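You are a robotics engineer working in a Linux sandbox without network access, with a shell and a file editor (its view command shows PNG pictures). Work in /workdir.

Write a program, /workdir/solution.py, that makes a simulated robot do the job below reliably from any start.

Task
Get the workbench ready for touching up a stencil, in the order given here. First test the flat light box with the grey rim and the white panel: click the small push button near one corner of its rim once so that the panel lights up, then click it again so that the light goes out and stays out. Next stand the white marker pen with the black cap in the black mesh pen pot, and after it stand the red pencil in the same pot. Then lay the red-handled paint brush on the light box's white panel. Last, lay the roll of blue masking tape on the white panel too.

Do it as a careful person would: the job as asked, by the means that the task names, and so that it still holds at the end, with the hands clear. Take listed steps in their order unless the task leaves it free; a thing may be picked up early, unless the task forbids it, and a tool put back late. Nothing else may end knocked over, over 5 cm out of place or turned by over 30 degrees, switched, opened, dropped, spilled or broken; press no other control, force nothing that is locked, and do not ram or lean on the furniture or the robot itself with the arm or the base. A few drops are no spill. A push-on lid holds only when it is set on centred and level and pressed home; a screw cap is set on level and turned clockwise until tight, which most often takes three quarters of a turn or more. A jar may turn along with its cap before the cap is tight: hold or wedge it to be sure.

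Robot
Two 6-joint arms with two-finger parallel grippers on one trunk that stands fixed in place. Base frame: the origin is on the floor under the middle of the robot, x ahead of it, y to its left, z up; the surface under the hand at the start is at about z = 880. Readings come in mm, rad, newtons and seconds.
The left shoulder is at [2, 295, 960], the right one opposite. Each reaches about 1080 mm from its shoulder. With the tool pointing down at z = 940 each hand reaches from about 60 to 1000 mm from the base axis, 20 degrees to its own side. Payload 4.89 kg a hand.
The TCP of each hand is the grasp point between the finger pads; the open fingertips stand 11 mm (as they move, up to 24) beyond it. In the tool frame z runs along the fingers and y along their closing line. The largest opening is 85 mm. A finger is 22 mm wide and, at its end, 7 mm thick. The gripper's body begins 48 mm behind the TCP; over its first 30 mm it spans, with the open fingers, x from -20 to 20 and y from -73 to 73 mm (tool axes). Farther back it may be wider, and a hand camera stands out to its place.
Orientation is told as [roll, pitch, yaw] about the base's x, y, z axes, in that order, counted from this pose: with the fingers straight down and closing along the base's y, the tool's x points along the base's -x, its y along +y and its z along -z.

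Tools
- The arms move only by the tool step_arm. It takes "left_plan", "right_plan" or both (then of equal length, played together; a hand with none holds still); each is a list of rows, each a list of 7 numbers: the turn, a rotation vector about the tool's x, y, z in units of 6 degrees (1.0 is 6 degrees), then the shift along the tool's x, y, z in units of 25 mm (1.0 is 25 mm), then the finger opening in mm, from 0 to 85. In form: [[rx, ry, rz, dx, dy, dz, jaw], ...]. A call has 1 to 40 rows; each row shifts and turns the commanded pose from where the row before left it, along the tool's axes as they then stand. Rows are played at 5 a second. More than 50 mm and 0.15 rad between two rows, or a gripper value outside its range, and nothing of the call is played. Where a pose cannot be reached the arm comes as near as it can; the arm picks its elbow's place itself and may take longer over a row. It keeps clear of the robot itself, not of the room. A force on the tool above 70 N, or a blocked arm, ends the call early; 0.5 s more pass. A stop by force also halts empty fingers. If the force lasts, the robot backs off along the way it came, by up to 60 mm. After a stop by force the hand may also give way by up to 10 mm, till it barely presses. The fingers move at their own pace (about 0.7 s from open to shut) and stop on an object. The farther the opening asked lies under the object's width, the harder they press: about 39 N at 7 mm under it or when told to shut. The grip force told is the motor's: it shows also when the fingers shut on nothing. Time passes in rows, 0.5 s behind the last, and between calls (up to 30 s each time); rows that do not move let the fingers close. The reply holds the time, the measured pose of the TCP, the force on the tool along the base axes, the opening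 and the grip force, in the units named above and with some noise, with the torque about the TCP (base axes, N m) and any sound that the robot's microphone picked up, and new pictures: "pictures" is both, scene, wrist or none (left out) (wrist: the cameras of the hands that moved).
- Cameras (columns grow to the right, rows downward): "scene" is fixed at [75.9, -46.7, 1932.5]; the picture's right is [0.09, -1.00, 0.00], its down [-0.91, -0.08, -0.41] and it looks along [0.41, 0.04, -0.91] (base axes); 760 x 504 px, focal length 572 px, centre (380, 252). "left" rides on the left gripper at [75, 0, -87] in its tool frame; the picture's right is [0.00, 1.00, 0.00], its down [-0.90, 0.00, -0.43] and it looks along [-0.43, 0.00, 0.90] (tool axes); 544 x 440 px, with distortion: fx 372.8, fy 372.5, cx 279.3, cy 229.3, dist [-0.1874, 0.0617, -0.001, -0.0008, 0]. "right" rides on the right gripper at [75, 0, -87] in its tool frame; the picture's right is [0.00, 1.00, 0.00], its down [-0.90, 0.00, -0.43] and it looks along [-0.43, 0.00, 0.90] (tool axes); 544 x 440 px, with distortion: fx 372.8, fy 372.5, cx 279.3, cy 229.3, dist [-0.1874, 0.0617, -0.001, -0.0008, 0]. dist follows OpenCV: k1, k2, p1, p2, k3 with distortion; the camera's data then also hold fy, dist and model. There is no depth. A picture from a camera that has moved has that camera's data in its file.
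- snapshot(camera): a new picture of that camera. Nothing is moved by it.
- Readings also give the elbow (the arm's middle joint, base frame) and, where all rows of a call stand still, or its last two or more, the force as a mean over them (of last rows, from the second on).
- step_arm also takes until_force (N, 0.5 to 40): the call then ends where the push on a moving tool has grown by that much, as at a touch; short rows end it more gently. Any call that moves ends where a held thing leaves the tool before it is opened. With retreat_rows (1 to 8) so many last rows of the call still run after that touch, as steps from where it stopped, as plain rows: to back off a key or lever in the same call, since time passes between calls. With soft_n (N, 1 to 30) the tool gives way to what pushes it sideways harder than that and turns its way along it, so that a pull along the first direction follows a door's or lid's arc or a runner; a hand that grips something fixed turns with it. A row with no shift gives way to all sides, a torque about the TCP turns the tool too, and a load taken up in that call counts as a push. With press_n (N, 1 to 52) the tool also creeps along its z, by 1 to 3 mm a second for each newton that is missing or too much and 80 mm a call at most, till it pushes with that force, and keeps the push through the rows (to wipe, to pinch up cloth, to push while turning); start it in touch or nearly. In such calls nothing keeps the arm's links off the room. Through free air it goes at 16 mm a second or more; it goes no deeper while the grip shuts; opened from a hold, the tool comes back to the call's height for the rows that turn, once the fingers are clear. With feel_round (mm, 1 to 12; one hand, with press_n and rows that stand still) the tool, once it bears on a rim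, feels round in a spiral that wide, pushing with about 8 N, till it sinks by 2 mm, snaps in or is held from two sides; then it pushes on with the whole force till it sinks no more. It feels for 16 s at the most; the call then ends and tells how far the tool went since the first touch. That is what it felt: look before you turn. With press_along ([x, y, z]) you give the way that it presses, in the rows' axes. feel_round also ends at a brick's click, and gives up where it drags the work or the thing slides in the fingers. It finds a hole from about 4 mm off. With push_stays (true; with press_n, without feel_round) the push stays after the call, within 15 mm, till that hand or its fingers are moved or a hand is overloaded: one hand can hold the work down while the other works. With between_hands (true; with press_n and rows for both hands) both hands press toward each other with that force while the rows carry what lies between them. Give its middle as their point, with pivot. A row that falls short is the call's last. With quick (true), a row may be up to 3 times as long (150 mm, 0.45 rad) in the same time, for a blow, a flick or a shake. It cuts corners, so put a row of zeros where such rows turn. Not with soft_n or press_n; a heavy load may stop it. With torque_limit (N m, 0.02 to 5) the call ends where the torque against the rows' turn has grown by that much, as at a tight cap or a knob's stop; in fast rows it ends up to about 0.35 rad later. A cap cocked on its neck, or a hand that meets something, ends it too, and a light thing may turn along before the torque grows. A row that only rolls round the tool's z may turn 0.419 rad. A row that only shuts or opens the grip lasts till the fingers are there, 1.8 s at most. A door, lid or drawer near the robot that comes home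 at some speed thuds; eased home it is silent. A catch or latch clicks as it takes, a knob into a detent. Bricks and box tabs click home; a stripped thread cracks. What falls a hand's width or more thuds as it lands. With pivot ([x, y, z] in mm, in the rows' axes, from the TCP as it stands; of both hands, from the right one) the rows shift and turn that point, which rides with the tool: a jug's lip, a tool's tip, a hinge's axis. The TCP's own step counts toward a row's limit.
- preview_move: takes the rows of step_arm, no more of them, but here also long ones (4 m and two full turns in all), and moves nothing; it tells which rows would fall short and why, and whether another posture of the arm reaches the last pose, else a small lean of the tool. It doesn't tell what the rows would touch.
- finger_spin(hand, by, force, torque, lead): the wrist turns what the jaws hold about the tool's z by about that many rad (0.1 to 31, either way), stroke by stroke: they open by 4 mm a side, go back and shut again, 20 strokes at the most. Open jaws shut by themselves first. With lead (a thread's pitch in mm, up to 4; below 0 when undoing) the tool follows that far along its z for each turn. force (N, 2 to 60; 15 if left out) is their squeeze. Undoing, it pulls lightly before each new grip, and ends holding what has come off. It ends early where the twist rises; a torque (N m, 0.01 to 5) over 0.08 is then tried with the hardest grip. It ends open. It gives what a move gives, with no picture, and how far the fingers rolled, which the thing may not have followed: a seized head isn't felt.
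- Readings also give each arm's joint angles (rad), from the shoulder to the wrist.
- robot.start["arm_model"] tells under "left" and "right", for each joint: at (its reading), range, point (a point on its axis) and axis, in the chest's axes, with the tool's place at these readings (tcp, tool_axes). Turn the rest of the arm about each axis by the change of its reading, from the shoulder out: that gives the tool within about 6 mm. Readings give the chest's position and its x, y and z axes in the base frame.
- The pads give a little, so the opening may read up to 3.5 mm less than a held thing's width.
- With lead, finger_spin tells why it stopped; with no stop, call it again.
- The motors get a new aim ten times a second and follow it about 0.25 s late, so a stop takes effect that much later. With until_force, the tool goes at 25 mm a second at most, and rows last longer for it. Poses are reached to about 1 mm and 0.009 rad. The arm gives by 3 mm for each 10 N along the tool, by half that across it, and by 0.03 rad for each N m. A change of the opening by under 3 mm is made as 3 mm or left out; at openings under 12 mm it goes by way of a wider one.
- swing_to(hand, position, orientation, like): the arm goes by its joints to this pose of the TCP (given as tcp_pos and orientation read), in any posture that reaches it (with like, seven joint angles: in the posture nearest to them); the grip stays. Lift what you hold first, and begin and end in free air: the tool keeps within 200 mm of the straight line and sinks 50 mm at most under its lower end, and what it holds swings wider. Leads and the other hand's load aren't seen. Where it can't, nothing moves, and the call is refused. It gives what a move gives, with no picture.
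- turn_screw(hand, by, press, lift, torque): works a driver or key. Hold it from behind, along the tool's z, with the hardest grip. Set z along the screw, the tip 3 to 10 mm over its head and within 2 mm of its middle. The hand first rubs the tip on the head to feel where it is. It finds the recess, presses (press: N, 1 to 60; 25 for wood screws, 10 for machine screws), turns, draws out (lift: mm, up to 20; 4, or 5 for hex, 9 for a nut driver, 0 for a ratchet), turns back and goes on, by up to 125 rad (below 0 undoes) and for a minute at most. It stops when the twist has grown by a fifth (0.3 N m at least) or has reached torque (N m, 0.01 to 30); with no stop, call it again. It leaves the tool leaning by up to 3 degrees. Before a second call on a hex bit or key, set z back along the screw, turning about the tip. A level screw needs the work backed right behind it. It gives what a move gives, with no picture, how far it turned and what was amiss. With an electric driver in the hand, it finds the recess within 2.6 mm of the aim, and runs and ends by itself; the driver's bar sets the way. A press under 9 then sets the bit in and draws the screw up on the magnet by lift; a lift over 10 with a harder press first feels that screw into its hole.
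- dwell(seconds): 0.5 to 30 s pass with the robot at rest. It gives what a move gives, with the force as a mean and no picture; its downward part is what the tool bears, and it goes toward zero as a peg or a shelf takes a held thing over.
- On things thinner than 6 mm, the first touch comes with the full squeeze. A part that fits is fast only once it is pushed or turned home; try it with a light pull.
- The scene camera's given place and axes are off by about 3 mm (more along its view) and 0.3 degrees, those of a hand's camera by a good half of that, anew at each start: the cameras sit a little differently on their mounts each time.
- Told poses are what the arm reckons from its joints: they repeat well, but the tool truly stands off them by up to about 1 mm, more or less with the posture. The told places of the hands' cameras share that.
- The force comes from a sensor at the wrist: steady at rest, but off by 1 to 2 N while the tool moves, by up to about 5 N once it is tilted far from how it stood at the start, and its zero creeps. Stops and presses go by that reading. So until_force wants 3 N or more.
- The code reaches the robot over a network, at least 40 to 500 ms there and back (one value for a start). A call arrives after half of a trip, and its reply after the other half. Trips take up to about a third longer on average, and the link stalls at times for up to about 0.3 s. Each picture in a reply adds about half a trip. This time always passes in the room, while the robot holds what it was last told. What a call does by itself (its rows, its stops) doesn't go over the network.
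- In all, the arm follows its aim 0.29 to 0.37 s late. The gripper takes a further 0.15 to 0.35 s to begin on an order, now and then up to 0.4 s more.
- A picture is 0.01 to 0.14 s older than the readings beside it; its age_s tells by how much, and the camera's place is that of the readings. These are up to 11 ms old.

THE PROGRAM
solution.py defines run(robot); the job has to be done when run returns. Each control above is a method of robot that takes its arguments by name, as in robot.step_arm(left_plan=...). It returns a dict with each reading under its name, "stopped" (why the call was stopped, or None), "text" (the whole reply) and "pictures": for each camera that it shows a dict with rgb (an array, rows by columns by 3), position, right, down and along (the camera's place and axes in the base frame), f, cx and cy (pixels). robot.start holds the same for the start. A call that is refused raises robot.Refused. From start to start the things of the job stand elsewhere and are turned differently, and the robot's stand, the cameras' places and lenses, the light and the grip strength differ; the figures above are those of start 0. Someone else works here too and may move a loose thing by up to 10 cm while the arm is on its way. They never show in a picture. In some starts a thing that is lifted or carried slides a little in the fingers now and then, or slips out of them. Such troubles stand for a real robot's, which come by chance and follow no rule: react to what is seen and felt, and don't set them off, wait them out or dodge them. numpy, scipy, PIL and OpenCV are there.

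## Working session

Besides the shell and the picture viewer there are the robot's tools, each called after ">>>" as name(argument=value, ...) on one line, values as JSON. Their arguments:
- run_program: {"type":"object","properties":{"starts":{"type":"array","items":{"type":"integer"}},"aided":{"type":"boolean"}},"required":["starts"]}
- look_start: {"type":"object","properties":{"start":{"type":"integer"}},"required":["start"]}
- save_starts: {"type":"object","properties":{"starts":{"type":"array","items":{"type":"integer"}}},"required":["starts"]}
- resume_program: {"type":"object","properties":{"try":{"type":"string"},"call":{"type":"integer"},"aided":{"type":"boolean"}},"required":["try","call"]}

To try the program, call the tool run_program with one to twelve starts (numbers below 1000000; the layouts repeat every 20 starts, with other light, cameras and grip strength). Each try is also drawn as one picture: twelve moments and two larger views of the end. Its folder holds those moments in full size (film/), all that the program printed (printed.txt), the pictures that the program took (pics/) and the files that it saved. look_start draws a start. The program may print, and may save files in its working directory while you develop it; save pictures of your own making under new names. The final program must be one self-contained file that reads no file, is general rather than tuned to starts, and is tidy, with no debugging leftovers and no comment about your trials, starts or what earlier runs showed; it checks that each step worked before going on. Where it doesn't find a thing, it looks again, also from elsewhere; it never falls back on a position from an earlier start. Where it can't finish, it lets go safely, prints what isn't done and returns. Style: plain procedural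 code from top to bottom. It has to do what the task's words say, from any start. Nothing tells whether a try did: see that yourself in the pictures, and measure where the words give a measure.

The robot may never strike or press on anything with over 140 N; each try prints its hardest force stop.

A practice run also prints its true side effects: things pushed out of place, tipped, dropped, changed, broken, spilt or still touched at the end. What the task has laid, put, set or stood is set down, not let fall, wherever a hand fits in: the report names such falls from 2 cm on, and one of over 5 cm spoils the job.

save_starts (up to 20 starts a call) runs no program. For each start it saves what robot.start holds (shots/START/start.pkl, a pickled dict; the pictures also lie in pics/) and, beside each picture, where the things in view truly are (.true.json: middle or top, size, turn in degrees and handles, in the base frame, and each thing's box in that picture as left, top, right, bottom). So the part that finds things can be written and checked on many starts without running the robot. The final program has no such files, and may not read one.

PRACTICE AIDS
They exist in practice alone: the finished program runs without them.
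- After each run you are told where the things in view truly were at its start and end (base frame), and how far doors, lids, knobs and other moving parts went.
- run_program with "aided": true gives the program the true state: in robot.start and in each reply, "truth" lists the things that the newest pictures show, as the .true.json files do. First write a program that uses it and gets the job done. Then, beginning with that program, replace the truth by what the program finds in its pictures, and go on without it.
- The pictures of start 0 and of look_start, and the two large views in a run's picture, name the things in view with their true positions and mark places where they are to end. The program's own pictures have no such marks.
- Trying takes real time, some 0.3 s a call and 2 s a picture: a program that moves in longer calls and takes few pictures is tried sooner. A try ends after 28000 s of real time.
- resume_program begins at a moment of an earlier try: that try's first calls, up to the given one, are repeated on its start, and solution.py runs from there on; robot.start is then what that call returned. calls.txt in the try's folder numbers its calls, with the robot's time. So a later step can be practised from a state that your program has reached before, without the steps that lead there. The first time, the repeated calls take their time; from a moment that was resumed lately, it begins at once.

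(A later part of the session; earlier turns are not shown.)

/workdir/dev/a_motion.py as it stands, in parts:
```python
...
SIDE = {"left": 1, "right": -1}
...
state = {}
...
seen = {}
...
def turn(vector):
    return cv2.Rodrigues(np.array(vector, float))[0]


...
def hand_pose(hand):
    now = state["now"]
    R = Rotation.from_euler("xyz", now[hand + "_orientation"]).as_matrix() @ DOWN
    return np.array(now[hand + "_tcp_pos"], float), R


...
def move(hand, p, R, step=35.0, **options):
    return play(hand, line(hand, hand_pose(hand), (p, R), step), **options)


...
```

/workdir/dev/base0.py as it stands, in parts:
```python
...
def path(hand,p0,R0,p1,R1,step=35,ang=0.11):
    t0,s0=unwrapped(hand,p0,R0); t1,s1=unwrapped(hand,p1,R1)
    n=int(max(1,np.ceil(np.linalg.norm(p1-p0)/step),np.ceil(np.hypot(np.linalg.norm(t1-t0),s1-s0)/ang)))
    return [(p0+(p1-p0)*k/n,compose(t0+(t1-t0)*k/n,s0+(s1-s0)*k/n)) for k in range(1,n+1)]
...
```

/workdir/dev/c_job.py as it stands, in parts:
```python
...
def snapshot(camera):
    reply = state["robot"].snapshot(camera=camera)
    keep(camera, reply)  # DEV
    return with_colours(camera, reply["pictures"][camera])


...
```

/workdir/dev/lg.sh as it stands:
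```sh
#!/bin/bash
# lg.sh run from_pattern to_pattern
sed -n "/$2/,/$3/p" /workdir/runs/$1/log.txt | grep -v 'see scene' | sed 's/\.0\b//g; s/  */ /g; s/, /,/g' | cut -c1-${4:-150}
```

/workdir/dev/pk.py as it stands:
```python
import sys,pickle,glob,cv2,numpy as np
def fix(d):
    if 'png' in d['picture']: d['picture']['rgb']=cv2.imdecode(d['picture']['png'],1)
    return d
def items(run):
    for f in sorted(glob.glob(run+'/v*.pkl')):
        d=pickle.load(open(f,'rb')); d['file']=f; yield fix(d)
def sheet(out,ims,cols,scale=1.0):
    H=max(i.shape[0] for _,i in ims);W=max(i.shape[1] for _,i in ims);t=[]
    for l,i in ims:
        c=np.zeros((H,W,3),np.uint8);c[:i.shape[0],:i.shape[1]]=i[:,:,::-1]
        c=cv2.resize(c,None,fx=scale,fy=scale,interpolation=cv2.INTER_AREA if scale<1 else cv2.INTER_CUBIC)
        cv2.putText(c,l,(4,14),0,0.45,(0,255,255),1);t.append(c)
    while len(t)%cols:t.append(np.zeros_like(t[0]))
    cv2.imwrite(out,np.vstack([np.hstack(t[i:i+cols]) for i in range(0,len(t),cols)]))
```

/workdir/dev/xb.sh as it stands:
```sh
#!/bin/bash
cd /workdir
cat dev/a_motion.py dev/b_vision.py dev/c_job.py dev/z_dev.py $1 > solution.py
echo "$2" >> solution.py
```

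>>> run_program(starts=[2,4,6,9,11,12], aided=true)

```text
start 2: the program ran to its end; ended at 282 s after 128 calls; force stops 0; side effects: masking tape is still touched; picture: runs/009_start2/film.png
truly, at the start (base frame, mm): light box power button middle [770.0, 55.0, 902.0], slid to -0.0 (shut 0.0, open 2.0); black marker middle [398.0, 5.0, 888.0], turned 90.0 degrees; pen pot middle [400.0, 90.0, 929.0], turned -21.0 degrees; pencil middle [397.0, -223.0, 884.0], turned 84.0 degrees; paint brush middle [280.0, -37.0, 888.0], turned 98.0 degrees; light box top top [621.0, -110.0, 902.0], turned 90.0 degrees; masking tape middle [274.0, 208.0, 906.0], turned 73.0 degrees; iron heat dial middle [540.0, 235.0, 967.0], turned to 0.0 degrees (shut 0.0, open 270.0); funnel middle [725.0, 210.0, 1492.0], turned -90.0 degrees; light box middle [630.0, -110.0, 891.0], turned 90.0 degrees; iron middle [555.0, 235.0, 964.0], turned 180.0 degrees; marker cap middle [448.0, 5.0, 888.0], turned 90.0 degrees; iron cord middle [570.0, 295.0, 901.0]; ceramic iron rest middle [555.0, 235.0, 884.0], turned 90.0 degrees; spare black shirt panel middle [529.0, -535.0, 880.0], its own corners [[793.0, -736.0, 880.0], [798.0, -338.0, 880.0], [264.0, -363.0, 880.0], [264.0, -700.0, 880.0]], 100% lying open; mixing cup middle [345.0, 450.0, 928.0], turned 90.0 degrees
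truly, at the end (base frame, mm): light box power button middle [770.0, 55.0, 902.0], slid to -0.0 (shut 0.0, open 2.0); black marker middle [416.0, 90.0, 945.0], turned 9.0 degrees; pen pot middle [400.0, 90.0, 929.0], turned -21.0 degrees; pencil middle [412.0, 101.0, 955.0], turned -163.0 degrees; paint brush middle [572.0, -155.0, 910.0], turned 90.0 degrees; light box top top [621.0, -110.0, 902.0], turned 90.0 degrees; masking tape middle [421.0, 386.0, 1190.0], turned 6.0 degrees; iron heat dial middle [544.0, 312.0, 966.0], turned to 0.0 degrees (shut 0.0, open 270.0); mixing cup middle [319.0, 417.0, 928.0], turned 74.0 degrees; iron middle [558.0, 306.0, 964.0], turned 154.0 degrees; iron cord middle [578.0, 348.0, 930.0]; marker cap middle [432.0, 90.0, 993.0], turned 9.0 degrees; heat gun middle [606.0, 507.0, 911.0], turned 90.0 degrees; ceramic iron rest middle [554.0, 235.0, 884.0], turned 90.0 degrees; stirring stick middle [270.0, 450.0, 882.0], turned 90.0 degrees; spare black shirt panel middle [529.0, -535.0, 880.0], its own corners [[793.0, -736.0, 880.0], [798.0, -338.0, 880.0], [264.0, -363.0, 880.0], [264.0, -700.0, 880.0]], 100% lying open
truly, parts that move: light box power button slides from 0 (shut) to 2 (open) mm: -0 at the start, -0 to 1.2 on the way, -0 at the end; iron heat dial turns from 0 (shut) to 270 (open) degrees: 0 at the start, 0 to 0 on the way, 0 at the end; heat gun switch slides from 0 (shut) to 12 (open) mm: -0 at the start, -0 to -0 on the way, -0 at the end; kitchen scale tare button slides from 0 (shut) to 2 (open) mm: -0 at the start, -0 to -0 on the way, -0 at the end
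Not done: lay the tape on the panel.

start 4: the program ran to its end; ended at 203 s after 94 calls; force stops 0; side effects: none; picture: runs/009_start4/film.png
truly, at the start (base frame, mm): light box power button middle [770.0, 55.0, 902.0], slid to -0.0 (shut 0.0, open 2.0); black marker middle [398.0, 5.0, 888.0], turned 90.0 degrees; pen pot middle [380.0, 110.0, 929.0], turned 90.0 degrees; pencil middle [389.0, -193.0, 884.0], turned -128.0 degrees; paint brush middle [290.0, -50.0, 888.0], turned 90.0 degrees; light box top top [621.0, -110.0, 902.0], turned 90.0 degrees; masking tape middle [274.0, 208.0, 906.0], turned 73.0 degrees; marker cap middle [448.0, 5.0, 888.0], turned 90.0 degrees; iron heat dial middle [540.0, 235.0, 967.0], turned to 0.0 degrees (shut 0.0, open 270.0); light box middle [630.0, -110.0, 891.0], turned 90.0 degrees; funnel middle [725.0, 210.0, 1492.0], turned -90.0 degrees; iron middle [555.0, 235.0, 964.0], turned 180.0 degrees; ceramic iron rest middle [555.0, 235.0, 884.0], turned 90.0 degrees
truly, at the end (base frame, mm): light box power button middle [770.0, 55.0, 902.0], slid to -0.0 (shut 0.0, open 2.0); black marker middle [396.0, 111.0, 945.0], turned 8.0 degrees; pen pot middle [380.0, 110.0, 929.0], turned 90.0 degrees; pencil middle [389.0, -193.0, 884.0], turned -128.0 degrees; paint brush middle [290.0, -50.0, 888.0], turned 90.0 degrees; light box top top [621.0, -110.0, 902.0], turned 90.0 degrees; masking tape middle [274.0, 208.0, 906.0], turned 73.0 degrees; iron heat dial middle [540.0, 235.0, 967.0], turned to 0.0 degrees (shut 0.0, open 270.0); mixing cup middle [345.0, 450.0, 928.0], turned 90.0 degrees; iron middle [555.0, 235.0, 964.0], turned 180.0 degrees; marker cap middle [413.0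, 110.0, 993.0], turned 8.0 degrees; iron cord middle [570.0, 295.0, 901.0]; heat gun middle [606.0, 506.0, 911.0], turned 90.0 degrees; ceramic iron rest middle [555.0, 235.0, 884.0], turned 90.0 degrees; stirring stick middle [270.0, 450.0, 882.0], turned 90.0 degrees; spare black shirt panel middle [529.0, -535.0, 880.0], its own corners [[793.0, -736.0, 880.0], [798.0, -338.0, 880.0], [264.0, -363.0, 880.0], [264.0, -700.0, 880.0]], 100% lying open
truly, parts that move: light box power button slides from 0 (shut) to 2 (open) mm: -0 at the start, -0 to 1.1 on the way, -0 at the end; iron heat dial turns from 0 (shut) to 270 (open) degrees: 0 at the start, 0 to 0 on the way, 0 at the end; heat gun switch slides from 0 (shut) to 12 (open) mm: -0 at the start, -0 to -0 on the way, -0 at the end; kitchen scale tare button slides from 0 (shut) to 2 (open) mm: -0 at the start, -0 to -0 on the way, -0 at the end
Not done: stand the pencil in the pot; lay the brush on the panel; lay the tape on the panel.

start 6: the program ran to its end; ended at 309 s after 129 calls; force stops 0; side effects: none; picture: runs/009_start6/film.png
truly, at the start (base frame, mm): light box power button middle [770.0, 55.0, 902.0], slid to -0.0 (shut 0.0, open 2.0); black marker middle [398.0, 5.0, 888.0], turned 90.0 degrees; pen pot middle [380.0, 110.0, 929.0], turned 90.0 degrees; pencil middle [391.0, -158.0, 884.0], turned -74.0 degrees; paint brush middle [280.0, -137.0, 888.0], turned -91.0 degrees; light box top top [621.0, -110.0, 902.0], turned 90.0 degrees; masking tape middle [274.0, 208.0, 906.0], turned 73.0 degrees; iron heat dial middle [540.0, 235.0, 967.0], turned to 0.0 degrees (shut 0.0, open 270.0); tub of green ink middle [725.0, -320.0, 1471.0], turned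 -90.0 degrees; iron middle [555.0, 236.0, 964.0], turned 180.0 degrees; marker cap middle [448.0, 5.0, 888.0], turned 90.0 degrees; light box middle [630.0, -110.0, 891.0], turned 90.0 degrees
truly, at the end (base frame, mm): light box power button middle [770.0, 55.0, 902.0], slid to -0.0 (shut 0.0, open 2.0); black marker middle [395.0, 113.0, 945.0], turned 10.0 degrees; pen pot middle [380.0, 110.0, 929.0], turned 90.0 degrees; pencil middle [368.0, 119.0, 955.0], turned -52.0 degrees; paint brush middle [574.0, -152.0, 910.0], turned -91.0 degrees; light box top top [621.0, -110.0, 902.0], turned 90.0 degrees; masking tape middle [668.0, -9.0, 914.0], turned 39.0 degrees; iron heat dial middle [543.0, 237.0, 967.0], turned to 0.0 degrees (shut 0.0, open 270.0); mixing cup middle [345.0, 450.0, 928.0], turned 90.0 degrees; marker cap middle [412.0, 113.0, 993.0], turned 10.0 degrees; iron middle [558.0, 237.0, 964.0], turned 179.0 degrees; iron cord middle [564.0, 290.0, 902.0]; heat gun switch middle [608.0, 444.0, 932.0], slid to -0.0 (shut 0.0, open 12.0); heat gun middle [606.0, 507.0, 911.0], turned 90.0 degrees; ceramic iron rest middle [555.0, 235.0, 884.0], turned 90.0 degrees; stirring stick middle [270.0, 450.0, 882.0], turned 90.0 degrees
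truly, parts that move: light box power button slides from 0 (shut) to 2 (open) mm: -0 at the start, -0 to 2 on the way, -0 at the end; iron heat dial turns from 0 (shut) to 270 (open) degrees: 0 at the start, 0 to 0 on the way, 0 at the end; heat gun switch slides from 0 (shut) to 12 (open) mm: -0 at the start, -0 to -0 on the way, -0 at the end; kitchen scale tare button slides from 0 (shut) to 2 (open) mm: -0 at the start, -0 to -0 on the way, -0 at the end
All steps are done.

start 9: the program ran to its end; ended at 308 s after 138 calls; force stops 0; side effects: none; picture: runs/009_start9/film.png
truly, at the start (base frame, mm): light box power button middle [720.0, 105.0, 902.0], slid to -0.0 (shut 0.0, open 2.0); black marker middle [348.0, 55.0, 888.0], turned 90.0 degrees; pen pot middle [271.0, 138.0, 929.0], turned 90.0 degrees; pencil middle [370.0, -89.0, 884.0], turned 98.0 degrees; paint brush middle [229.0, -49.0, 888.0], turned -83.0 degrees; light box top top [571.0, -60.0, 902.0], turned 90.0 degrees; masking tape middle [225.0, 261.0, 905.0], turned 72.0 degrees; iron heat dial middle [490.0, 285.0, 967.0], turned to 0.0 degrees (shut 0.0, open 270.0); funnel middle [675.0, 260.0, 1492.0], turned -90.0 degrees; light box middle [580.0, -60.0, 891.0], turned 90.0 degrees; iron middle [505.0, 285.0, 964.0], turned 180.0 degrees; marker cap middle [398.0, 55.0, 888.0], turned 90.0 degrees; ceramic iron rest middle [505.0, 285.0, 884.0], turned 90.0 degrees; iron cord middle [522.0, 346.0, 901.0]; iron plug middle [788.0, 260.0, 1060.0], turned -90.0 degrees
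truly, at the end (base frame, mm): light box power button middle [720.0, 105.0, 902.0], slid to -0.0 (shut 0.0, open 2.0); black marker middle [269.0, 154.0, 946.0], turned 112.0 degrees; pen pot middle [271.0, 138.0, 929.0], turned 90.0 degrees; pencil middle [277.0, 123.0, 955.0], turned 134.0 degrees; paint brush middle [525.0, -103.0, 910.0], turned -90.0 degrees; light box top top [571.0, -60.0, 902.0], turned 90.0 degrees; masking tape middle [620.0, 39.0, 914.0], turned 73.0 degrees; iron heat dial middle [490.0, 285.0, 967.0], turned to 0.0 degrees (shut 0.0, open 270.0); iron middle [505.0, 285.0, 964.0], turned 180.0 degrees; iron cord middle [523.0, 345.0, 900.0]; ceramic iron rest middle [505.0, 285.0, 884.0], turned 90.0 degrees; marker cap middle [265.0, 170.0, 994.0], turned 112.0 degrees; heat gun switch middle [559.0, 494.0, 932.0], slid to -0.0 (shut 0.0, open 12.0); mixing cup middle [295.0, 500.0, 928.0], turned 90.0 degrees; spare black shirt panel middle [479.0, -485.0, 880.0], its own corners [[743.0, -686.0, 880.0], [748.0, -288.0, 880.0], [214.0, -313.0, 880.0], [214.0, -650.0, 880.0]], 100% lying open; heat gun middle [556.0, 556.0, 911.0], turned 90.0 degrees
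truly, parts that move: light box power button slides from 0 (shut) to 2 (open) mm: -0 at the start, -0 to 1 on the way, -0 at the end; iron heat dial turns from 0 (shut) to 270 (open) degrees: 0 at the start, 0 to 0 on the way, 0 at the end; heat gun switch slides from 0 (shut) to 12 (open) mm: -0 at the start, -0 to -0 on the way, -0 at the end
All steps are done.

start 11: the program ran to its end; ended at 258 s after 115 calls; force stops 0; side effects: none; picture: runs/009_start11/film.png
truly, at the start (base frame, mm): light box power button middle [820.0, 105.0, 902.0], slid to -0.0 (shut 0.0, open 2.0); black marker middle [448.0, 55.0, 888.0], turned 90.0 degrees; pen pot middle [430.0, 160.0, 929.0], turned 90.0 degrees; pencil middle [422.0, -52.0, 884.0], turned -74.0 degrees; paint brush middle [316.0, 2.0, 888.0], turned -102.0 degrees; light box top top [671.0, -60.0, 902.0], turned 90.0 degrees; masking tape middle [324.0, 258.0, 906.0], turned 73.0 degrees; iron heat dial middle [590.0, 286.0, 967.0], turned to 0.0 degrees (shut 0.0, open 270.0); iron middle [605.0, 286.0, 964.0], turned 180.0 degrees; iron cord middle [620.0, 346.0, 901.0]; ceramic iron rest middle [605.0, 285.0, 884.0], turned 90.0 degrees; mixing cup middle [395.0, 500.0, 928.0], turned 90.0 degrees; heat gun switch middle [658.0, 494.0, 932.0], slid to -0.0 (shut 0.0, open 12.0); heat gun middle [656.0, 557.0, 911.0], turned 90.0 degrees; iron plug middle [888.0, 260.0, 1060.0], turned -90.0 degrees; stirring stick middle [320.0, 500.0, 882.0], turned 90.0 degrees
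truly, at the end (base frame, mm): light box power button middle [820.0, 105.0, 902.0], slid to -0.0 (shut 0.0, open 2.0); black marker middle [445.0, 166.0, 946.0], turned 25.0 degrees; pen pot middle [430.0, 160.0, 929.0], turned 90.0 degrees; pencil middle [422.0, 173.0, 955.0], turned -63.0 degrees; paint brush middle [624.0, -106.0, 910.0], turned -91.0 degrees; light box top top [671.0, -60.0, 902.0], turned 90.0 degrees; masking tape middle [719.0, 38.0, 914.0], turned 74.0 degrees; marker cap middle [460.0, 171.0, 993.0], turned 25.0 degrees; iron heat dial middle [590.0, 286.0, 967.0], turned to 0.0 degrees (shut 0.0, open 270.0); mixing cup middle [395.0, 500.0, 928.0], turned 90.0 degrees; iron middle [605.0, 286.0, 964.0], turned 180.0 degrees; iron cord middle [613.0, 338.0, 903.0]; stirring stick middle [320.0, 500.0, 882.0], turned 90.0 degrees; ceramic iron rest middle [605.0, 285.0, 884.0], turned 90.0 degrees; spare black shirt panel middle [579.0, -485.0, 880.0], its own corners [[843.0, -685.0, 880.0], [848.0, -287.0, 880.0], [314.0, -313.0, 880.0], [314.0, -650.0, 880.0]], 100% lying open; heat gun switch middle [658.0, 494.0, 932.0], slid to -0.0 (shut 0.0, open 12.0)
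truly, parts that move: light box power button slides from 0 (shut) to 2 (open) mm: -0 at the start, -0 to 2 on the way, -0 at the end; iron heat dial turns from 0 (shut) to 270 (open) degrees: 0 at the start, 0 to 0 on the way, 0 at the end; heat gun switch slides from 0 (shut) to 12 (open) mm: -0 at the start, -0 to -0 on the way, -0 at the end; kitchen scale tare button slides from 0 (shut) to 2 (open) mm: -0 at the start, -0 to -0 on the way, -0 at the end
All steps are done.

start 12: the program ran to its end; ended at 364 s after 163 calls; force stops 0; side effects: masking tape was dropped, not set down; masking tape was let fall 12 cm into its place; picture: runs/009_start12/film.png
truly, at the start (base frame, mm): light box power button middle [820.0, 55.0, 902.0], slid to -0.0 (shut 0.0, open 2.0); black marker middle [448.0, 5.0, 888.0], turned 90.0 degrees; pen pot middle [367.0, 81.0, 929.0], turned -176.0 degrees; pencil middle [437.0, -181.0, 884.0], turned -77.0 degrees; paint brush middle [361.0, -145.0, 888.0], turned 90.0 degrees; light box top top [671.0, -110.0, 902.0], turned 90.0 degrees; masking tape middle [327.0, 201.0, 903.0], turned 77.0 degrees; iron heat dial middle [590.0, 235.0, 967.0], turned to 0.0 degrees (shut 0.0, open 270.0); iron middle [605.0, 235.0, 964.0], turned 180.0 degrees; ceramic iron rest middle [605.0, 235.0, 884.0], turned 90.0 degrees; marker cap middle [498.0, 5.0, 888.0], turned 90.0 degrees; iron cord middle [619.0, 293.0, 901.0]; tub of green ink middle [775.0, -320.0, 1471.0], turned -90.0 degrees; mixing cup middle [395.0, 450.0, 928.0], turned 90.0 degrees; light box middle [680.0, -110.0, 891.0], turned 90.0 degrees
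truly, at the end (base frame, mm): light box power button middle [820.0, 55.0, 902.0], slid to -0.0 (shut 0.0, open 2.0); black marker middle [359.0, 97.0, 942.0], turned 3.0 degrees; pen pot middle [351.0, 90.0, 929.0], turned 175.0 degrees; pencil middle [336.0, 97.0, 955.0], turned -51.0 degrees; paint brush middle [621.0, -154.0, 910.0], turned 89.0 degrees; light box top top [671.0, -110.0, 902.0], turned 90.0 degrees; masking tape middle [353.0, 233.0, 937.0], turned 42.0 degrees; iron heat dial middle [536.0, 229.0, 967.0], turned to 0.0 degrees (shut 0.0, open 270.0); mixing cup middle [395.0, 450.0, 928.0], turned 90.0 degrees; iron middle [550.0, 230.0, 964.0], turned -177.0 degrees; iron cord middle [568.0, 256.0, 915.0]; stirring stick middle [320.0, 450.0, 882.0], turned 90.0 degrees; marker cap middle [382.0, 87.0, 986.0], turned 3.0 degrees; heat gun middle [656.0, 506.0, 911.0], turned 90.0 degrees; heat gun switch middle [659.0, 444.0, 932.0], slid to -0.0 (shut 0.0, open 12.0); ceramic iron rest middle [605.0, 235.0, 884.0], turned 90.0 degrees
truly, parts that move: light box power button slides from 0 (shut) to 2 (open) mm: -0 at the start, -0 to 1.6 on the way, -0 at the end; iron heat dial turns from 0 (shut) to 270 (open) degrees: 0 at the start, 0 to 0 on the way, 0 at the end; heat gun switch slides from 0 (shut) to 12 (open) mm: -0 at the start, -0 to -0 on the way, -0 at the end; kitchen scale tare button slides from 0 (shut) to 2 (open) mm: -0 at the start, -0 to -0 on the way, -0 at the end; left workbench drawer slides from 0 (shut) to 385 (open) mm: 0 at the start, 0 to 0 on the way, 0 at the end; right workbench drawer slides from 0 (shut) to 385 (open) mm: 0 at the start, 0 to 0 on the way, 0 at the end
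Not done: lay the tape on the panel.
```

```bash
cd /workdir && for r in 2 12; do echo == $r; dev/lg.sh 009_start$r 'STEP tape' 'STEP final' 140 | grep -v '^PIC' | sed -n '3,60p' | grep -v ' see left \(brush\|pot\)' | head -44; done
```

```text
== 2
 t212 r [ 421.1 -345.1 1129.7] err [ 1.1 -0.1 -0.3] F [0.2,0.6,0] jaw 73.2 0.1 
grasp tape left [280. 253.5 914.4] [-0. -0. -1.] [-1. 0. 0.] 38
 route left 6 25.8 [74,99] 1111
 t216 l [ 279.6 254.4 1014. ] err [-0.4 0.9 -0.4] F [0,0.5,-0.1] jaw 38 0.1 
 see left tape (1,0.9) ([274,206,906],[0.03,-0.24,0.97]) ERR [-0. -2. -0.] tilt 14/14
grasp tape left [274. 156.3 910.5] [-0.03 0.24 -0.97] [-1. 0. 0.03] 38
 route left 4 41.8 [64,71] 1012
 t219 l [ 277.8 131.4 1007.8] err [ 0.7 -0.9 0.3] F [0,0.2,-0.3] jaw 38 0.1 
 see left tape (1,0.9) ([274,206,904],[0.01,-0.22,0.97]) ERR [-0. -2. -2.] tilt 14/13
grasp tape left [273.9 156.3 910. ] [-0.01 0.22 -0.97] [-1. 0. 0.02] 38
 t221 l [ 274.9 134.2 1007.1] err [-0.5 0.1 -0.4] F [0.4,-0.1,-0.6] jaw 38 0 
 t225 l [273.6 154.9 918.7] err [-0.4 0.4 0.9] F [0.1,0.1,0.2] jaw 38 0 
 see left tape low (1,0.45) ([274,206,904],[0.01,-0.25,0.97]) ERR [ 0. -2. -2.] tilt 14/15
 t228 l [274. 156.1 910. ] err [ 0.1 -0.2 0. ] F [-0.3,-0.1,0.1] jaw 38 0 
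 t230 l [274.1 156.1 909.9] err [ 0.1 0. -0.1] F [0.3,0.1,-0.1] jaw 18.4 27.4 
 t233 l [273. 155.9 927.1] err [ -1.1 -0.2 -101.9] F [-1.4,-0.4,-1.6] jaw 18.4 28 stopped in row 8 (left hand): the force on the tool change
 t234 l [273.5 156. 927. ] err [ 0.5 0.1 -0.1] F [-1.7,-0.4,-1.9] jaw 18.4 27.5 
 t236 l [275.2 156.3 912.1] err [1.1 0.2 2.2] F [-2.6,5.4,2.7] jaw 16.8 27.6 stopped in row 6 (left hand): the force on the tool changed by 
 t239 l [274.4 156.7 910.9] err [-0.8 0.4 -1.2] F [-1,0.4,-2.7] jaw 38 0 
 t241 l [ 275.5 133.8 1006.2] err [ 0.1 -0.3 -1.3] F [1.9,0.8,-7.3] jaw 37.6 0 
 see left tape (0,0) None 
 route left 9 16.1 [73,64] 1130
 t244 l [ 419.5 343.6 1132.9] err [-0.5 -1.4 2.9] F [-0.9,0.2,-7.4] jaw 38 0.1 
 t245 l [ 419.8 344. 1132.8] err [-0.2 -1. 2.8] F [-0.6,-0.1,-0.5] jaw 38 0 
 route left 7 59.8 [76,104] 1133
 t252 l [ 245.9 205.8 1129.9] err [-0.6 0. -1. ] F [0.4,0.3,-0.9] jaw 85.2 0 
 see left tape (0,0) None 
 route left 7 53.7 [103,74] 1130
 t254 l [ 420.4 345.4 1129.1] err [ 0.4 0.4 -0.9] F [-0.1,0.3,-1.3] jaw 85.2 0 
 route right 9 83.5 [103,104] 1127
 t257 r [ 302.9 -58.7 1106.2] err [ 0.2 1.3 -0.3] F [0.1,0,0.5] jaw 85.2 0 
 see right tape (0,0) None 
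 route right 8 83.6 [104,104] 1106
 t260 r [ 301. -330.1 1104.8] err [-1.7 -0.1 -1.7] F [-0.1,0.7,0.5] jaw 85.2 0.1 
 t262 r [ 302.6 -331. 1107. ] err [-0.1 -1. 0.5] F [-0.2,0.9,0.2] jaw 85.2 0 
 see right tape (0,0) None 
 route right 4 83.7 [104,104] 1130
 t264 r [ 421. -343.8 1129.9] err [ 1. 1.2 -0.1] F [-0.7,0.3,0.1] jaw 85.2 0 
 route left 5 50.7 [73,104] 1125
 t266 l [ 302.3 220.1 1105.9] err [-0.4 0.1 -0.6] F [0.1,0.7,-1] jaw 85.2 0.1 
 see left tape (0,0) None 
 route left 5 51 [104,74] 1130
 t268 l [ 420.7 345. 1130.3] err [0.7 0. 0.3] F [-0.3,-0.1,-1.7] jaw 85.2 0.1 
 route right 9 71.5 [104,92] 1125
== 12
 t289 r [ 420.4 -345.8 1130.1] err [ 0.4 -0.8 0.1] F [0.4,0.6,-0.3] jaw 73.3 0.2 
grasp tape left [325.9 245.8 914.4] [-0. -0. -1.] [-1. 0. 0.] 38
 route left 6 25.7 [80,46] 1111
 t293 l [ 325.8 245.9 1014.4] err [-0.1 0.1 0. ] F [-0.2,-0.3,-0.1] jaw 38.3 0.1 
 see left tape (1,0.9) ([326,201,902],[0.03,-0.2,0.98]) ERR [-1. -0. -1.] tilt 11/11
grasp tape left [371.9 186.2 914.6] [-0.03 0.2 -0.98] [0.25 0.95 0.18] 38
 route left 16 8.9 [64,29] 1014
 t298 l [ 374.7 166.6 1013.2] err [0. 0.1 0.6] F [-0.6,-0.3,0.7] jaw 38.3 0.1 
 see left tape (0.95,0.95) ([328,203,902],[0.05,-0.2,0.98]) ERR [ 1. 2. -1.] tilt 11/12
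grasp tape left [370. 177. 910.9] [-0.05 0.2 -0.98] [0.49 0.86 0.15] 38
 route left 3 5 [29,25] 1012
 t300 l [ 375.1 156.6 1008.6] err [ 0.2 0. -0.1] F [0.1,0.2,1] jaw 38.3 0 
 see left tape (1,0.9) ([328,203,902],[0.04,-0.19,0.98]) ERR [ 1. 2. -1.] tilt 11/11
grasp tape left [369.3 177. 911.8] [-0.04 0.19 -0.98] [0.49 0.86 0.15] 38
 t302 l [ 373.3 157.9 1009.2] err [ 0. 0.1 -0.7] F [-0.4,-0.4,0.7] jaw 38.3 0 
 t306 l [369.8 175.7 920.5] err [0.2 0.2 0.9] F [0.4,-0.7,1.2] jaw 38.3 0.1 
 see left tape low (0.98,0.6) ([328,202,901],[0.04,-0.17,0.98]) ERR [ 1. 1. -2.] tilt 11/10
 t309 l [369.5 176.3 911.3] err [ 0.2 -0.7 -0.5] F [-0.3,-0.7,1.8] jaw 38.3 0 
 t311 l [369. 176.6 911.5] err [-0.5 0.3 0.2] F [-1.9,-0.5,0.7] jaw 16.7 31 
 t314 l [366.9 174.1 942.4] err [ -2.1 -2.5 -88.2] F [-3.7,-7.4,0] jaw 16.7 31 stopped in row 13 (left hand): the force on the tool changed 
 t316 l [368.3 176.9 941.8] err [ 1.4 2.8 -0.6] F [-2.7,-1.4,-1.9] jaw 16.7 30.9 
 t319 l [369.4 174.9 915.1] err [ 0.4 -1.7 3.6] F [-0.3,-4,-0.1] jaw 16.4 30.5 stopped in row 11 (left hand): the force on the tool changed 
 t321 l [369.5 176.5 916.6] err [0.1 1.6 1.5] F [-1.2,-0.1,3.7] jaw 37.6 0 
 t324 l [ 374. 157.9 1006.9] err [ 0.7 0.1 -3. ] F [2.1,-0.4,-7.4] jaw 37.6 0 
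 see left tape (0,0) None 
 route left 20 17 [25,76] 1130
 t329 l [ 419.4 344.9 1133. ] err [-0.6 -0.1 3. ] F [-0.2,-0.6,0.1] jaw 37.6 0 
 t330 l [ 420.1 345.2 1129.6] err [ 0.1 0.2 -0.4] F [-0.4,-0.7,0.3] jaw 37.6 0 
 route left 6 52.9 [74,88] 1129
 t336 l [ 300.4 201.8 1129.7] err [-0.1 -0.8 1.4] F [0,0,0.2] jaw 84.8 0.1 
 see left tape (0,0) None 
 route left 6 53.7 [89,74] 1130
 t338 l [ 420.1 345.5 1129.8] err [ 0.1 0.5 -0.2] F [-0.3,-0.8,-0.1] jaw 84.8 0.1 
 route right 9 83.9 [104,104] 1127
 t341 r [ 301.8 -60. 1106.6] err [-0.9 0. 0.1] F [0.4,-0.3,0.4] jaw 85.1 0.1 
 see right tape (0,0) None 
 route right 8 83.8 [104,104] 1107
 t344 r [ 301.9 -330. 1105.9] err [-0.8 0. -0.6] F [0.5,0.9,0.4] jaw 85.1 0 
 see right tape (0,0) None 
 route right 4 83.9 [104,104] 1130
 t346 r [ 420.2 -345.5 1129.6] err [ 0.2 -0.5 -0.4] F [-0.1,-0.1,-0.4] jaw 85.1 0.1 
 route left 5 46.1 [74,74] 1125
 t348 l [ 302.7 220. 1105.5] err [ 0. 0. -1.] F [0.2,-0.2,0.3] jaw 84.8 0 
 see left tape (0,0) None 
```

```bash
cd /workdir && ls runs/005_start18/pics | grep png | tr '\n' ' '; cut -c1-150 runs/005_start18/printed.txt | grep -v '^{' | grep -v '^None' | tail -9; python3 - <<'EOF'
import sys,glob; sys.path.insert(0,'dev')
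from pk import *
fs=sorted(glob.glob('runs/005_start18/pics/*right.png'))[1:]
ims=[(f[-13:],cv2.imread(f)[:,:,::-1]) for f in fs]
ims=[ims[k] for k in (0,1,3,5,7,len(ims)-1)]
sheet('tmp_sheet.png',ims,3,1.0)
EOF
```

```text
000_left.png 000_right.png 000_scene.png 003_scene.png 005_right.png 011_right.png 016_right.png 021_right.png 026_right.png 031_right.png 036_right.png 041_right.png 046_right.png 051_right.png True
0 [-0.3, -1.1, -0.7] [0.18, -0.03, 0.02] 17.3
1 [-0.4, -1.0, -0.4] [0.16, -0.03, 0.0] 17.3
2 [-0.2, -0.9, -0.7] [0.16, -0.01, 0.01] 17.3
3 [-0.2, -0.9, -0.8] [0.16, -0.02, 0.0] 17.3
4 [0.1, -0.9, -0.7] [0.16, 0.03, 0.01] 17.3
5 [-0.2, -1.0, -0.8] [0.18, 0.0, 0.01] 17.3
6 [-0.3, -1.3, -0.9] [0.21, -0.02, 0.01] 17.3
7 [-0.1, -0.8, -0.3] [0.13, 0.02, 0.0] 17.3
```

View /workdir/tmp_sheet.png

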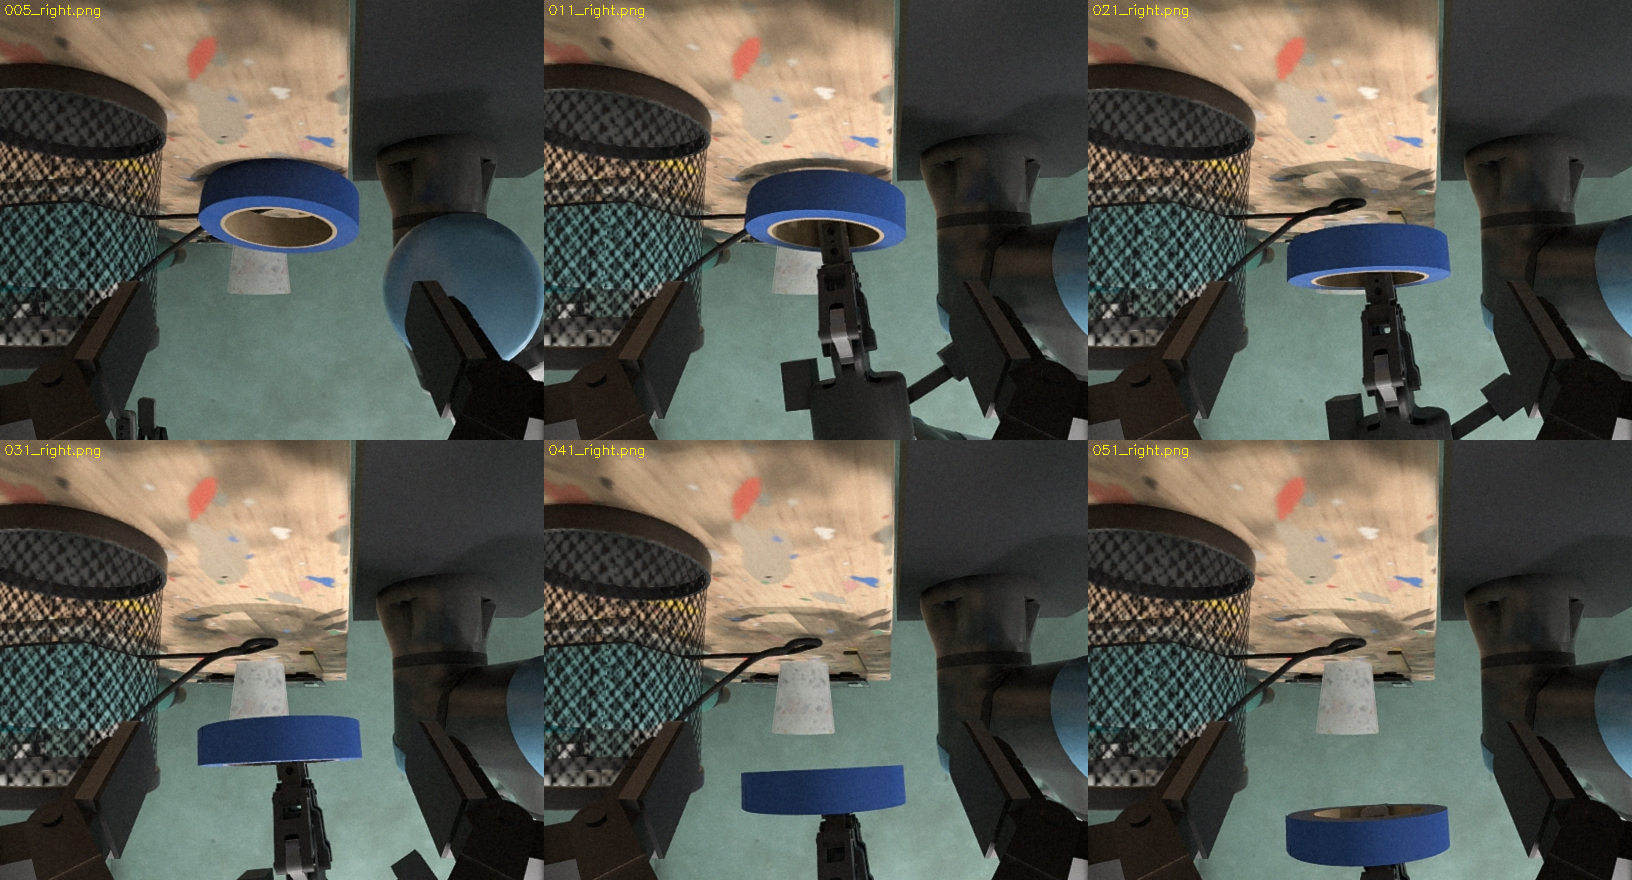

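```bash
cd /workdir && grep -E ' 2(29|30|31)\.' runs/009_start2/calls.txt; grep -E ' 3(10|11|12)\.' runs/009_start12/calls.txt; cat > dev/x_lift.py <<'EOF'


def run(robot):
    seen.clear()
    state.update({"robot": robot, "now": robot.start, "jaw": {"left": 0.0, "right": 85.0}, "held": dict.fromkeys(SIDE),
                  "tint": dict.fromkeys(["scene", *SIDE], np.ones(3)), "standing": [], "missed": [], "was lit": False})
    p, R = hand_pose("left")
    for by, rot in MOVES:
        p, R = p + np.array(by, float), turn(np.radians(rot)) @ R
        move("left", p, R, step=STEP)
        reply = robot.snapshot(camera="left")
        iron = [t["centre"] for t in reply.get("truth") or [] if t["name"] == "iron"]
        print(int(p[2]), state["now"]["left_wrist_force"], state["now"]["left_opening"], *iron)
EOF
cat > dev/xs.py <<'EOF'
import sys,glob; sys.path.insert(0,'/workdir/dev')
from pk import *
ims=[]
n=int(sys.argv[1])
for r in sys.argv[2:]:
    fs=sorted(glob.glob('/workdir/runs/%s/pics/*left.png'%r))[-n:]
    ims+=[(r+' '+f[-12:-9],np.uint8((cv2.imread(f)[100:,200:,::-1]/255)**0.7*255)) for f in fs]
sheet('/workdir/tmp_sheet.png',ims,n,min(1,1800/344/n))
EOF
dev/xb.sh dev/x_lift.py "STEP=3; MOVES=[((0,0,25),(0,0,0))]*7"
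```

```text
97 230.1 s step_arm
132 311.0 s step_arm
```

>>> resume_program(try="009_start2", call=97, aided=true)

```text
start 2: the program ran to its end; ended at 251 s after 14 calls; force stops 0; side effects: masking tape is still touched; picture: runs/010_start2/film.png
truly, at the start (base frame, mm): light box power button middle [770.0, 55.0, 902.0], slid to -0.0 (shut 0.0, open 2.0); black marker middle [398.0, 5.0, 888.0], turned 90.0 degrees; pen pot middle [400.0, 90.0, 929.0], turned -21.0 degrees; pencil middle [397.0, -223.0, 884.0], turned 84.0 degrees; paint brush middle [280.0, -37.0, 888.0], turned 98.0 degrees; light box top top [621.0, -110.0, 902.0], turned 90.0 degrees; masking tape middle [274.0, 208.0, 906.0], turned 73.0 degrees; iron heat dial middle [540.0, 235.0, 967.0], turned to 0.0 degrees (shut 0.0, open 270.0); funnel middle [725.0, 210.0, 1492.0], turned -90.0 degrees; light box middle [630.0, -110.0, 891.0], turned 90.0 degrees; iron middle [555.0, 235.0, 964.0], turned 180.0 degrees; marker cap middle [448.0, 5.0, 888.0], turned 90.0 degrees; iron cord middle [570.0, 295.0, 901.0]; ceramic iron rest middle [555.0, 235.0, 884.0], turned 90.0 degrees; spare black shirt panel middle [529.0, -535.0, 880.0], its own corners [[793.0, -736.0, 880.0], [798.0, -338.0, 880.0], [264.0, -363.0, 880.0], [264.0, -700.0, 880.0]], 100% lying open; mixing cup middle [345.0, 450.0, 928.0], turned 90.0 degrees
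truly, at the end (base frame, mm): light box power button middle [770.0, 55.0, 902.0], slid to -0.0 (shut 0.0, open 2.0); black marker middle [416.0, 90.0, 945.0], turned 9.0 degrees; pen pot middle [400.0, 90.0, 929.0], turned -21.0 degrees; pencil middle [412.0, 101.0, 955.0], turned -163.0 degrees; paint brush middle [572.0, -155.0, 910.0], turned 90.0 degrees; light box top top [621.0, -110.0, 902.0], turned 90.0 degrees; masking tape middle [273.0, 205.0, 1080.0], turned 69.0 degrees; marker cap middle [432.0, 90.0, 993.0], turned 9.0 degrees; iron heat dial middle [541.0, 236.0, 967.0], turned to 0.0 degrees (shut 0.0, open 270.0); iron middle [556.0, 236.0, 964.0], turned 180.0 degrees; spare black shirt panel middle [529.0, -535.0, 880.0], its own corners [[793.0, -736.0, 880.0], [798.0, -338.0, 880.0], [264.0, -363.0, 880.0], [264.0, -700.0, 880.0]], 100% lying open; mixing cup middle [345.0, 450.0, 928.0], turned 90.0 degrees; ceramic iron rest middle [555.0, 235.0, 884.0], turned 90.0 degrees; stirring stick middle [270.0, 450.0, 882.0], turned 90.0 degrees; iron cord middle [578.0, 295.0, 901.0]; light box middle [630.0, -110.0, 891.0], turned 90.0 degrees
truly, parts that move: light box power button slides from 0 (shut) to 2 (open) mm: -0 at the start, -0 to 1.2 on the way, -0 at the end; iron heat dial turns from 0 (shut) to 270 (open) degrees: 0 at the start, 0 to 0 on the way, 0 at the end; heat gun switch slides from 0 (shut) to 12 (open) mm: -0 at the start, -0 to -0 on the way, -0 at the end; kitchen scale tare button slides from 0 (shut) to 2 (open) mm: -0 at the start, -0 to -0 on the way, -0 at the end
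934 [-0.5, 0.3, -1.9] 18.4 [556.0, 236.0, 964.0]
959 [-0.5, 0.2, -1.6] 18.4 [556.0, 236.0, 964.0]
984 [-0.3, 0.4, -1.5] 18.4 [556.0, 236.0, 964.0]
1009 [0.2, 0.1, -1.8] 18.4 [556.0, 236.0, 964.0]
1034 [-0.4, 0.0, -1.8] 18.4 [556.0, 236.0, 964.0]
1059 [-0.5, -0.1, -1.8] 18.4 [556.0, 236.0, 964.0]
1084 [-0.5, 0.3, -1.3] 18.4 [556.0, 236.0, 964.0]
```

>>> resume_program(try="009_start12", call=132, aided=true)

```text
start 12: the program ran to its end; ended at 331 s after 14 calls; force stops 0; side effects: masking tape is still touched; picture: runs/011_start12/film.png
truly, at the start (base frame, mm): light box power button middle [820.0, 55.0, 902.0], slid to -0.0 (shut 0.0, open 2.0); black marker middle [448.0, 5.0, 888.0], turned 90.0 degrees; pen pot middle [367.0, 81.0, 929.0], turned -176.0 degrees; pencil middle [437.0, -181.0, 884.0], turned -77.0 degrees; paint brush middle [361.0, -145.0, 888.0], turned 90.0 degrees; light box top top [671.0, -110.0, 902.0], turned 90.0 degrees; masking tape middle [327.0, 201.0, 903.0], turned 77.0 degrees; iron heat dial middle [590.0, 235.0, 967.0], turned to 0.0 degrees (shut 0.0, open 270.0); iron middle [605.0, 235.0, 964.0], turned 180.0 degrees; ceramic iron rest middle [605.0, 235.0, 884.0], turned 90.0 degrees; marker cap middle [498.0, 5.0, 888.0], turned 90.0 degrees; iron cord middle [619.0, 293.0, 901.0]; tub of green ink middle [775.0, -320.0, 1471.0], turned -90.0 degrees; mixing cup middle [395.0, 450.0, 928.0], turned 90.0 degrees; light box middle [680.0, -110.0, 891.0], turned 90.0 degrees
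truly, at the end (base frame, mm): light box power button middle [820.0, 55.0, 902.0], slid to -0.0 (shut 0.0, open 2.0); black marker middle [358.0, 110.0, 943.0], turned 5.0 degrees; pen pot middle [356.0, 96.0, 929.0], turned -172.0 degrees; pencil middle [344.0, 105.0, 955.0], turned -50.0 degrees; paint brush middle [621.0, -154.0, 910.0], turned 89.0 degrees; light box top top [671.0, -110.0, 902.0], turned 90.0 degrees; masking tape middle [329.0, 201.0, 1079.0], turned 76.0 degrees; marker cap middle [382.0, 113.0, 987.0], turned 5.0 degrees; iron heat dial middle [593.0, 238.0, 967.0], turned to 0.0 degrees (shut 0.0, open 270.0); iron middle [608.0, 237.0, 964.0], turned 178.0 degrees; ceramic iron rest middle [605.0, 235.0, 884.0], turned 90.0 degrees; mixing cup middle [395.0, 450.0, 928.0], turned 90.0 degrees; iron cord middle [617.0, 286.0, 905.0]; stirring stick middle [320.0, 450.0, 882.0], turned 90.0 degrees; spare black shirt panel middle [579.0, -535.0, 880.0], its own corners [[843.0, -736.0, 880.0], [848.0, -338.0, 880.0], [314.0, -363.0, 880.0], [314.0, -700.0, 880.0]], 100% lying open; light box middle [680.0, -110.0, 891.0], turned 90.0 degrees
truly, parts that move: light box power button slides from 0 (shut) to 2 (open) mm: -0 at the start, -0 to 1.6 on the way, -0 at the end; iron heat dial turns from 0 (shut) to 270 (open) degrees: 0 at the start, 0 to 0 on the way, 0 at the end; heat gun switch slides from 0 (shut) to 12 (open) mm: -0 at the start, -0 to -0 on the way, -0 at the end
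936 [-3.3, -1.4, -2.6] 16.7 [608.0, 237.0, 964.0]
961 [-12.6, -15.8, -1.2] 16.7 [608.0, 237.0, 964.0]
986 [0.1, -2.7, 5.1] 16.7 [608.0, 237.0, 964.0]
1011 [-0.1, -0.2, -0.8] 16.4 [608.0, 237.0, 964.0]
1036 [-0.2, -0.6, -1.1] 16.4 [608.0, 237.0, 964.0]
1061 [-0.2, -0.4, -0.9] 16.4 [608.0, 237.0, 964.0]
1086 [-0.1, -0.6, -1.0] 16.4 [608.0, 237.0, 964.0]
```

```bash
cd /workdir && python3 dev/xs.py 7 010_start2 011_start12
```

```text
(no output)
```

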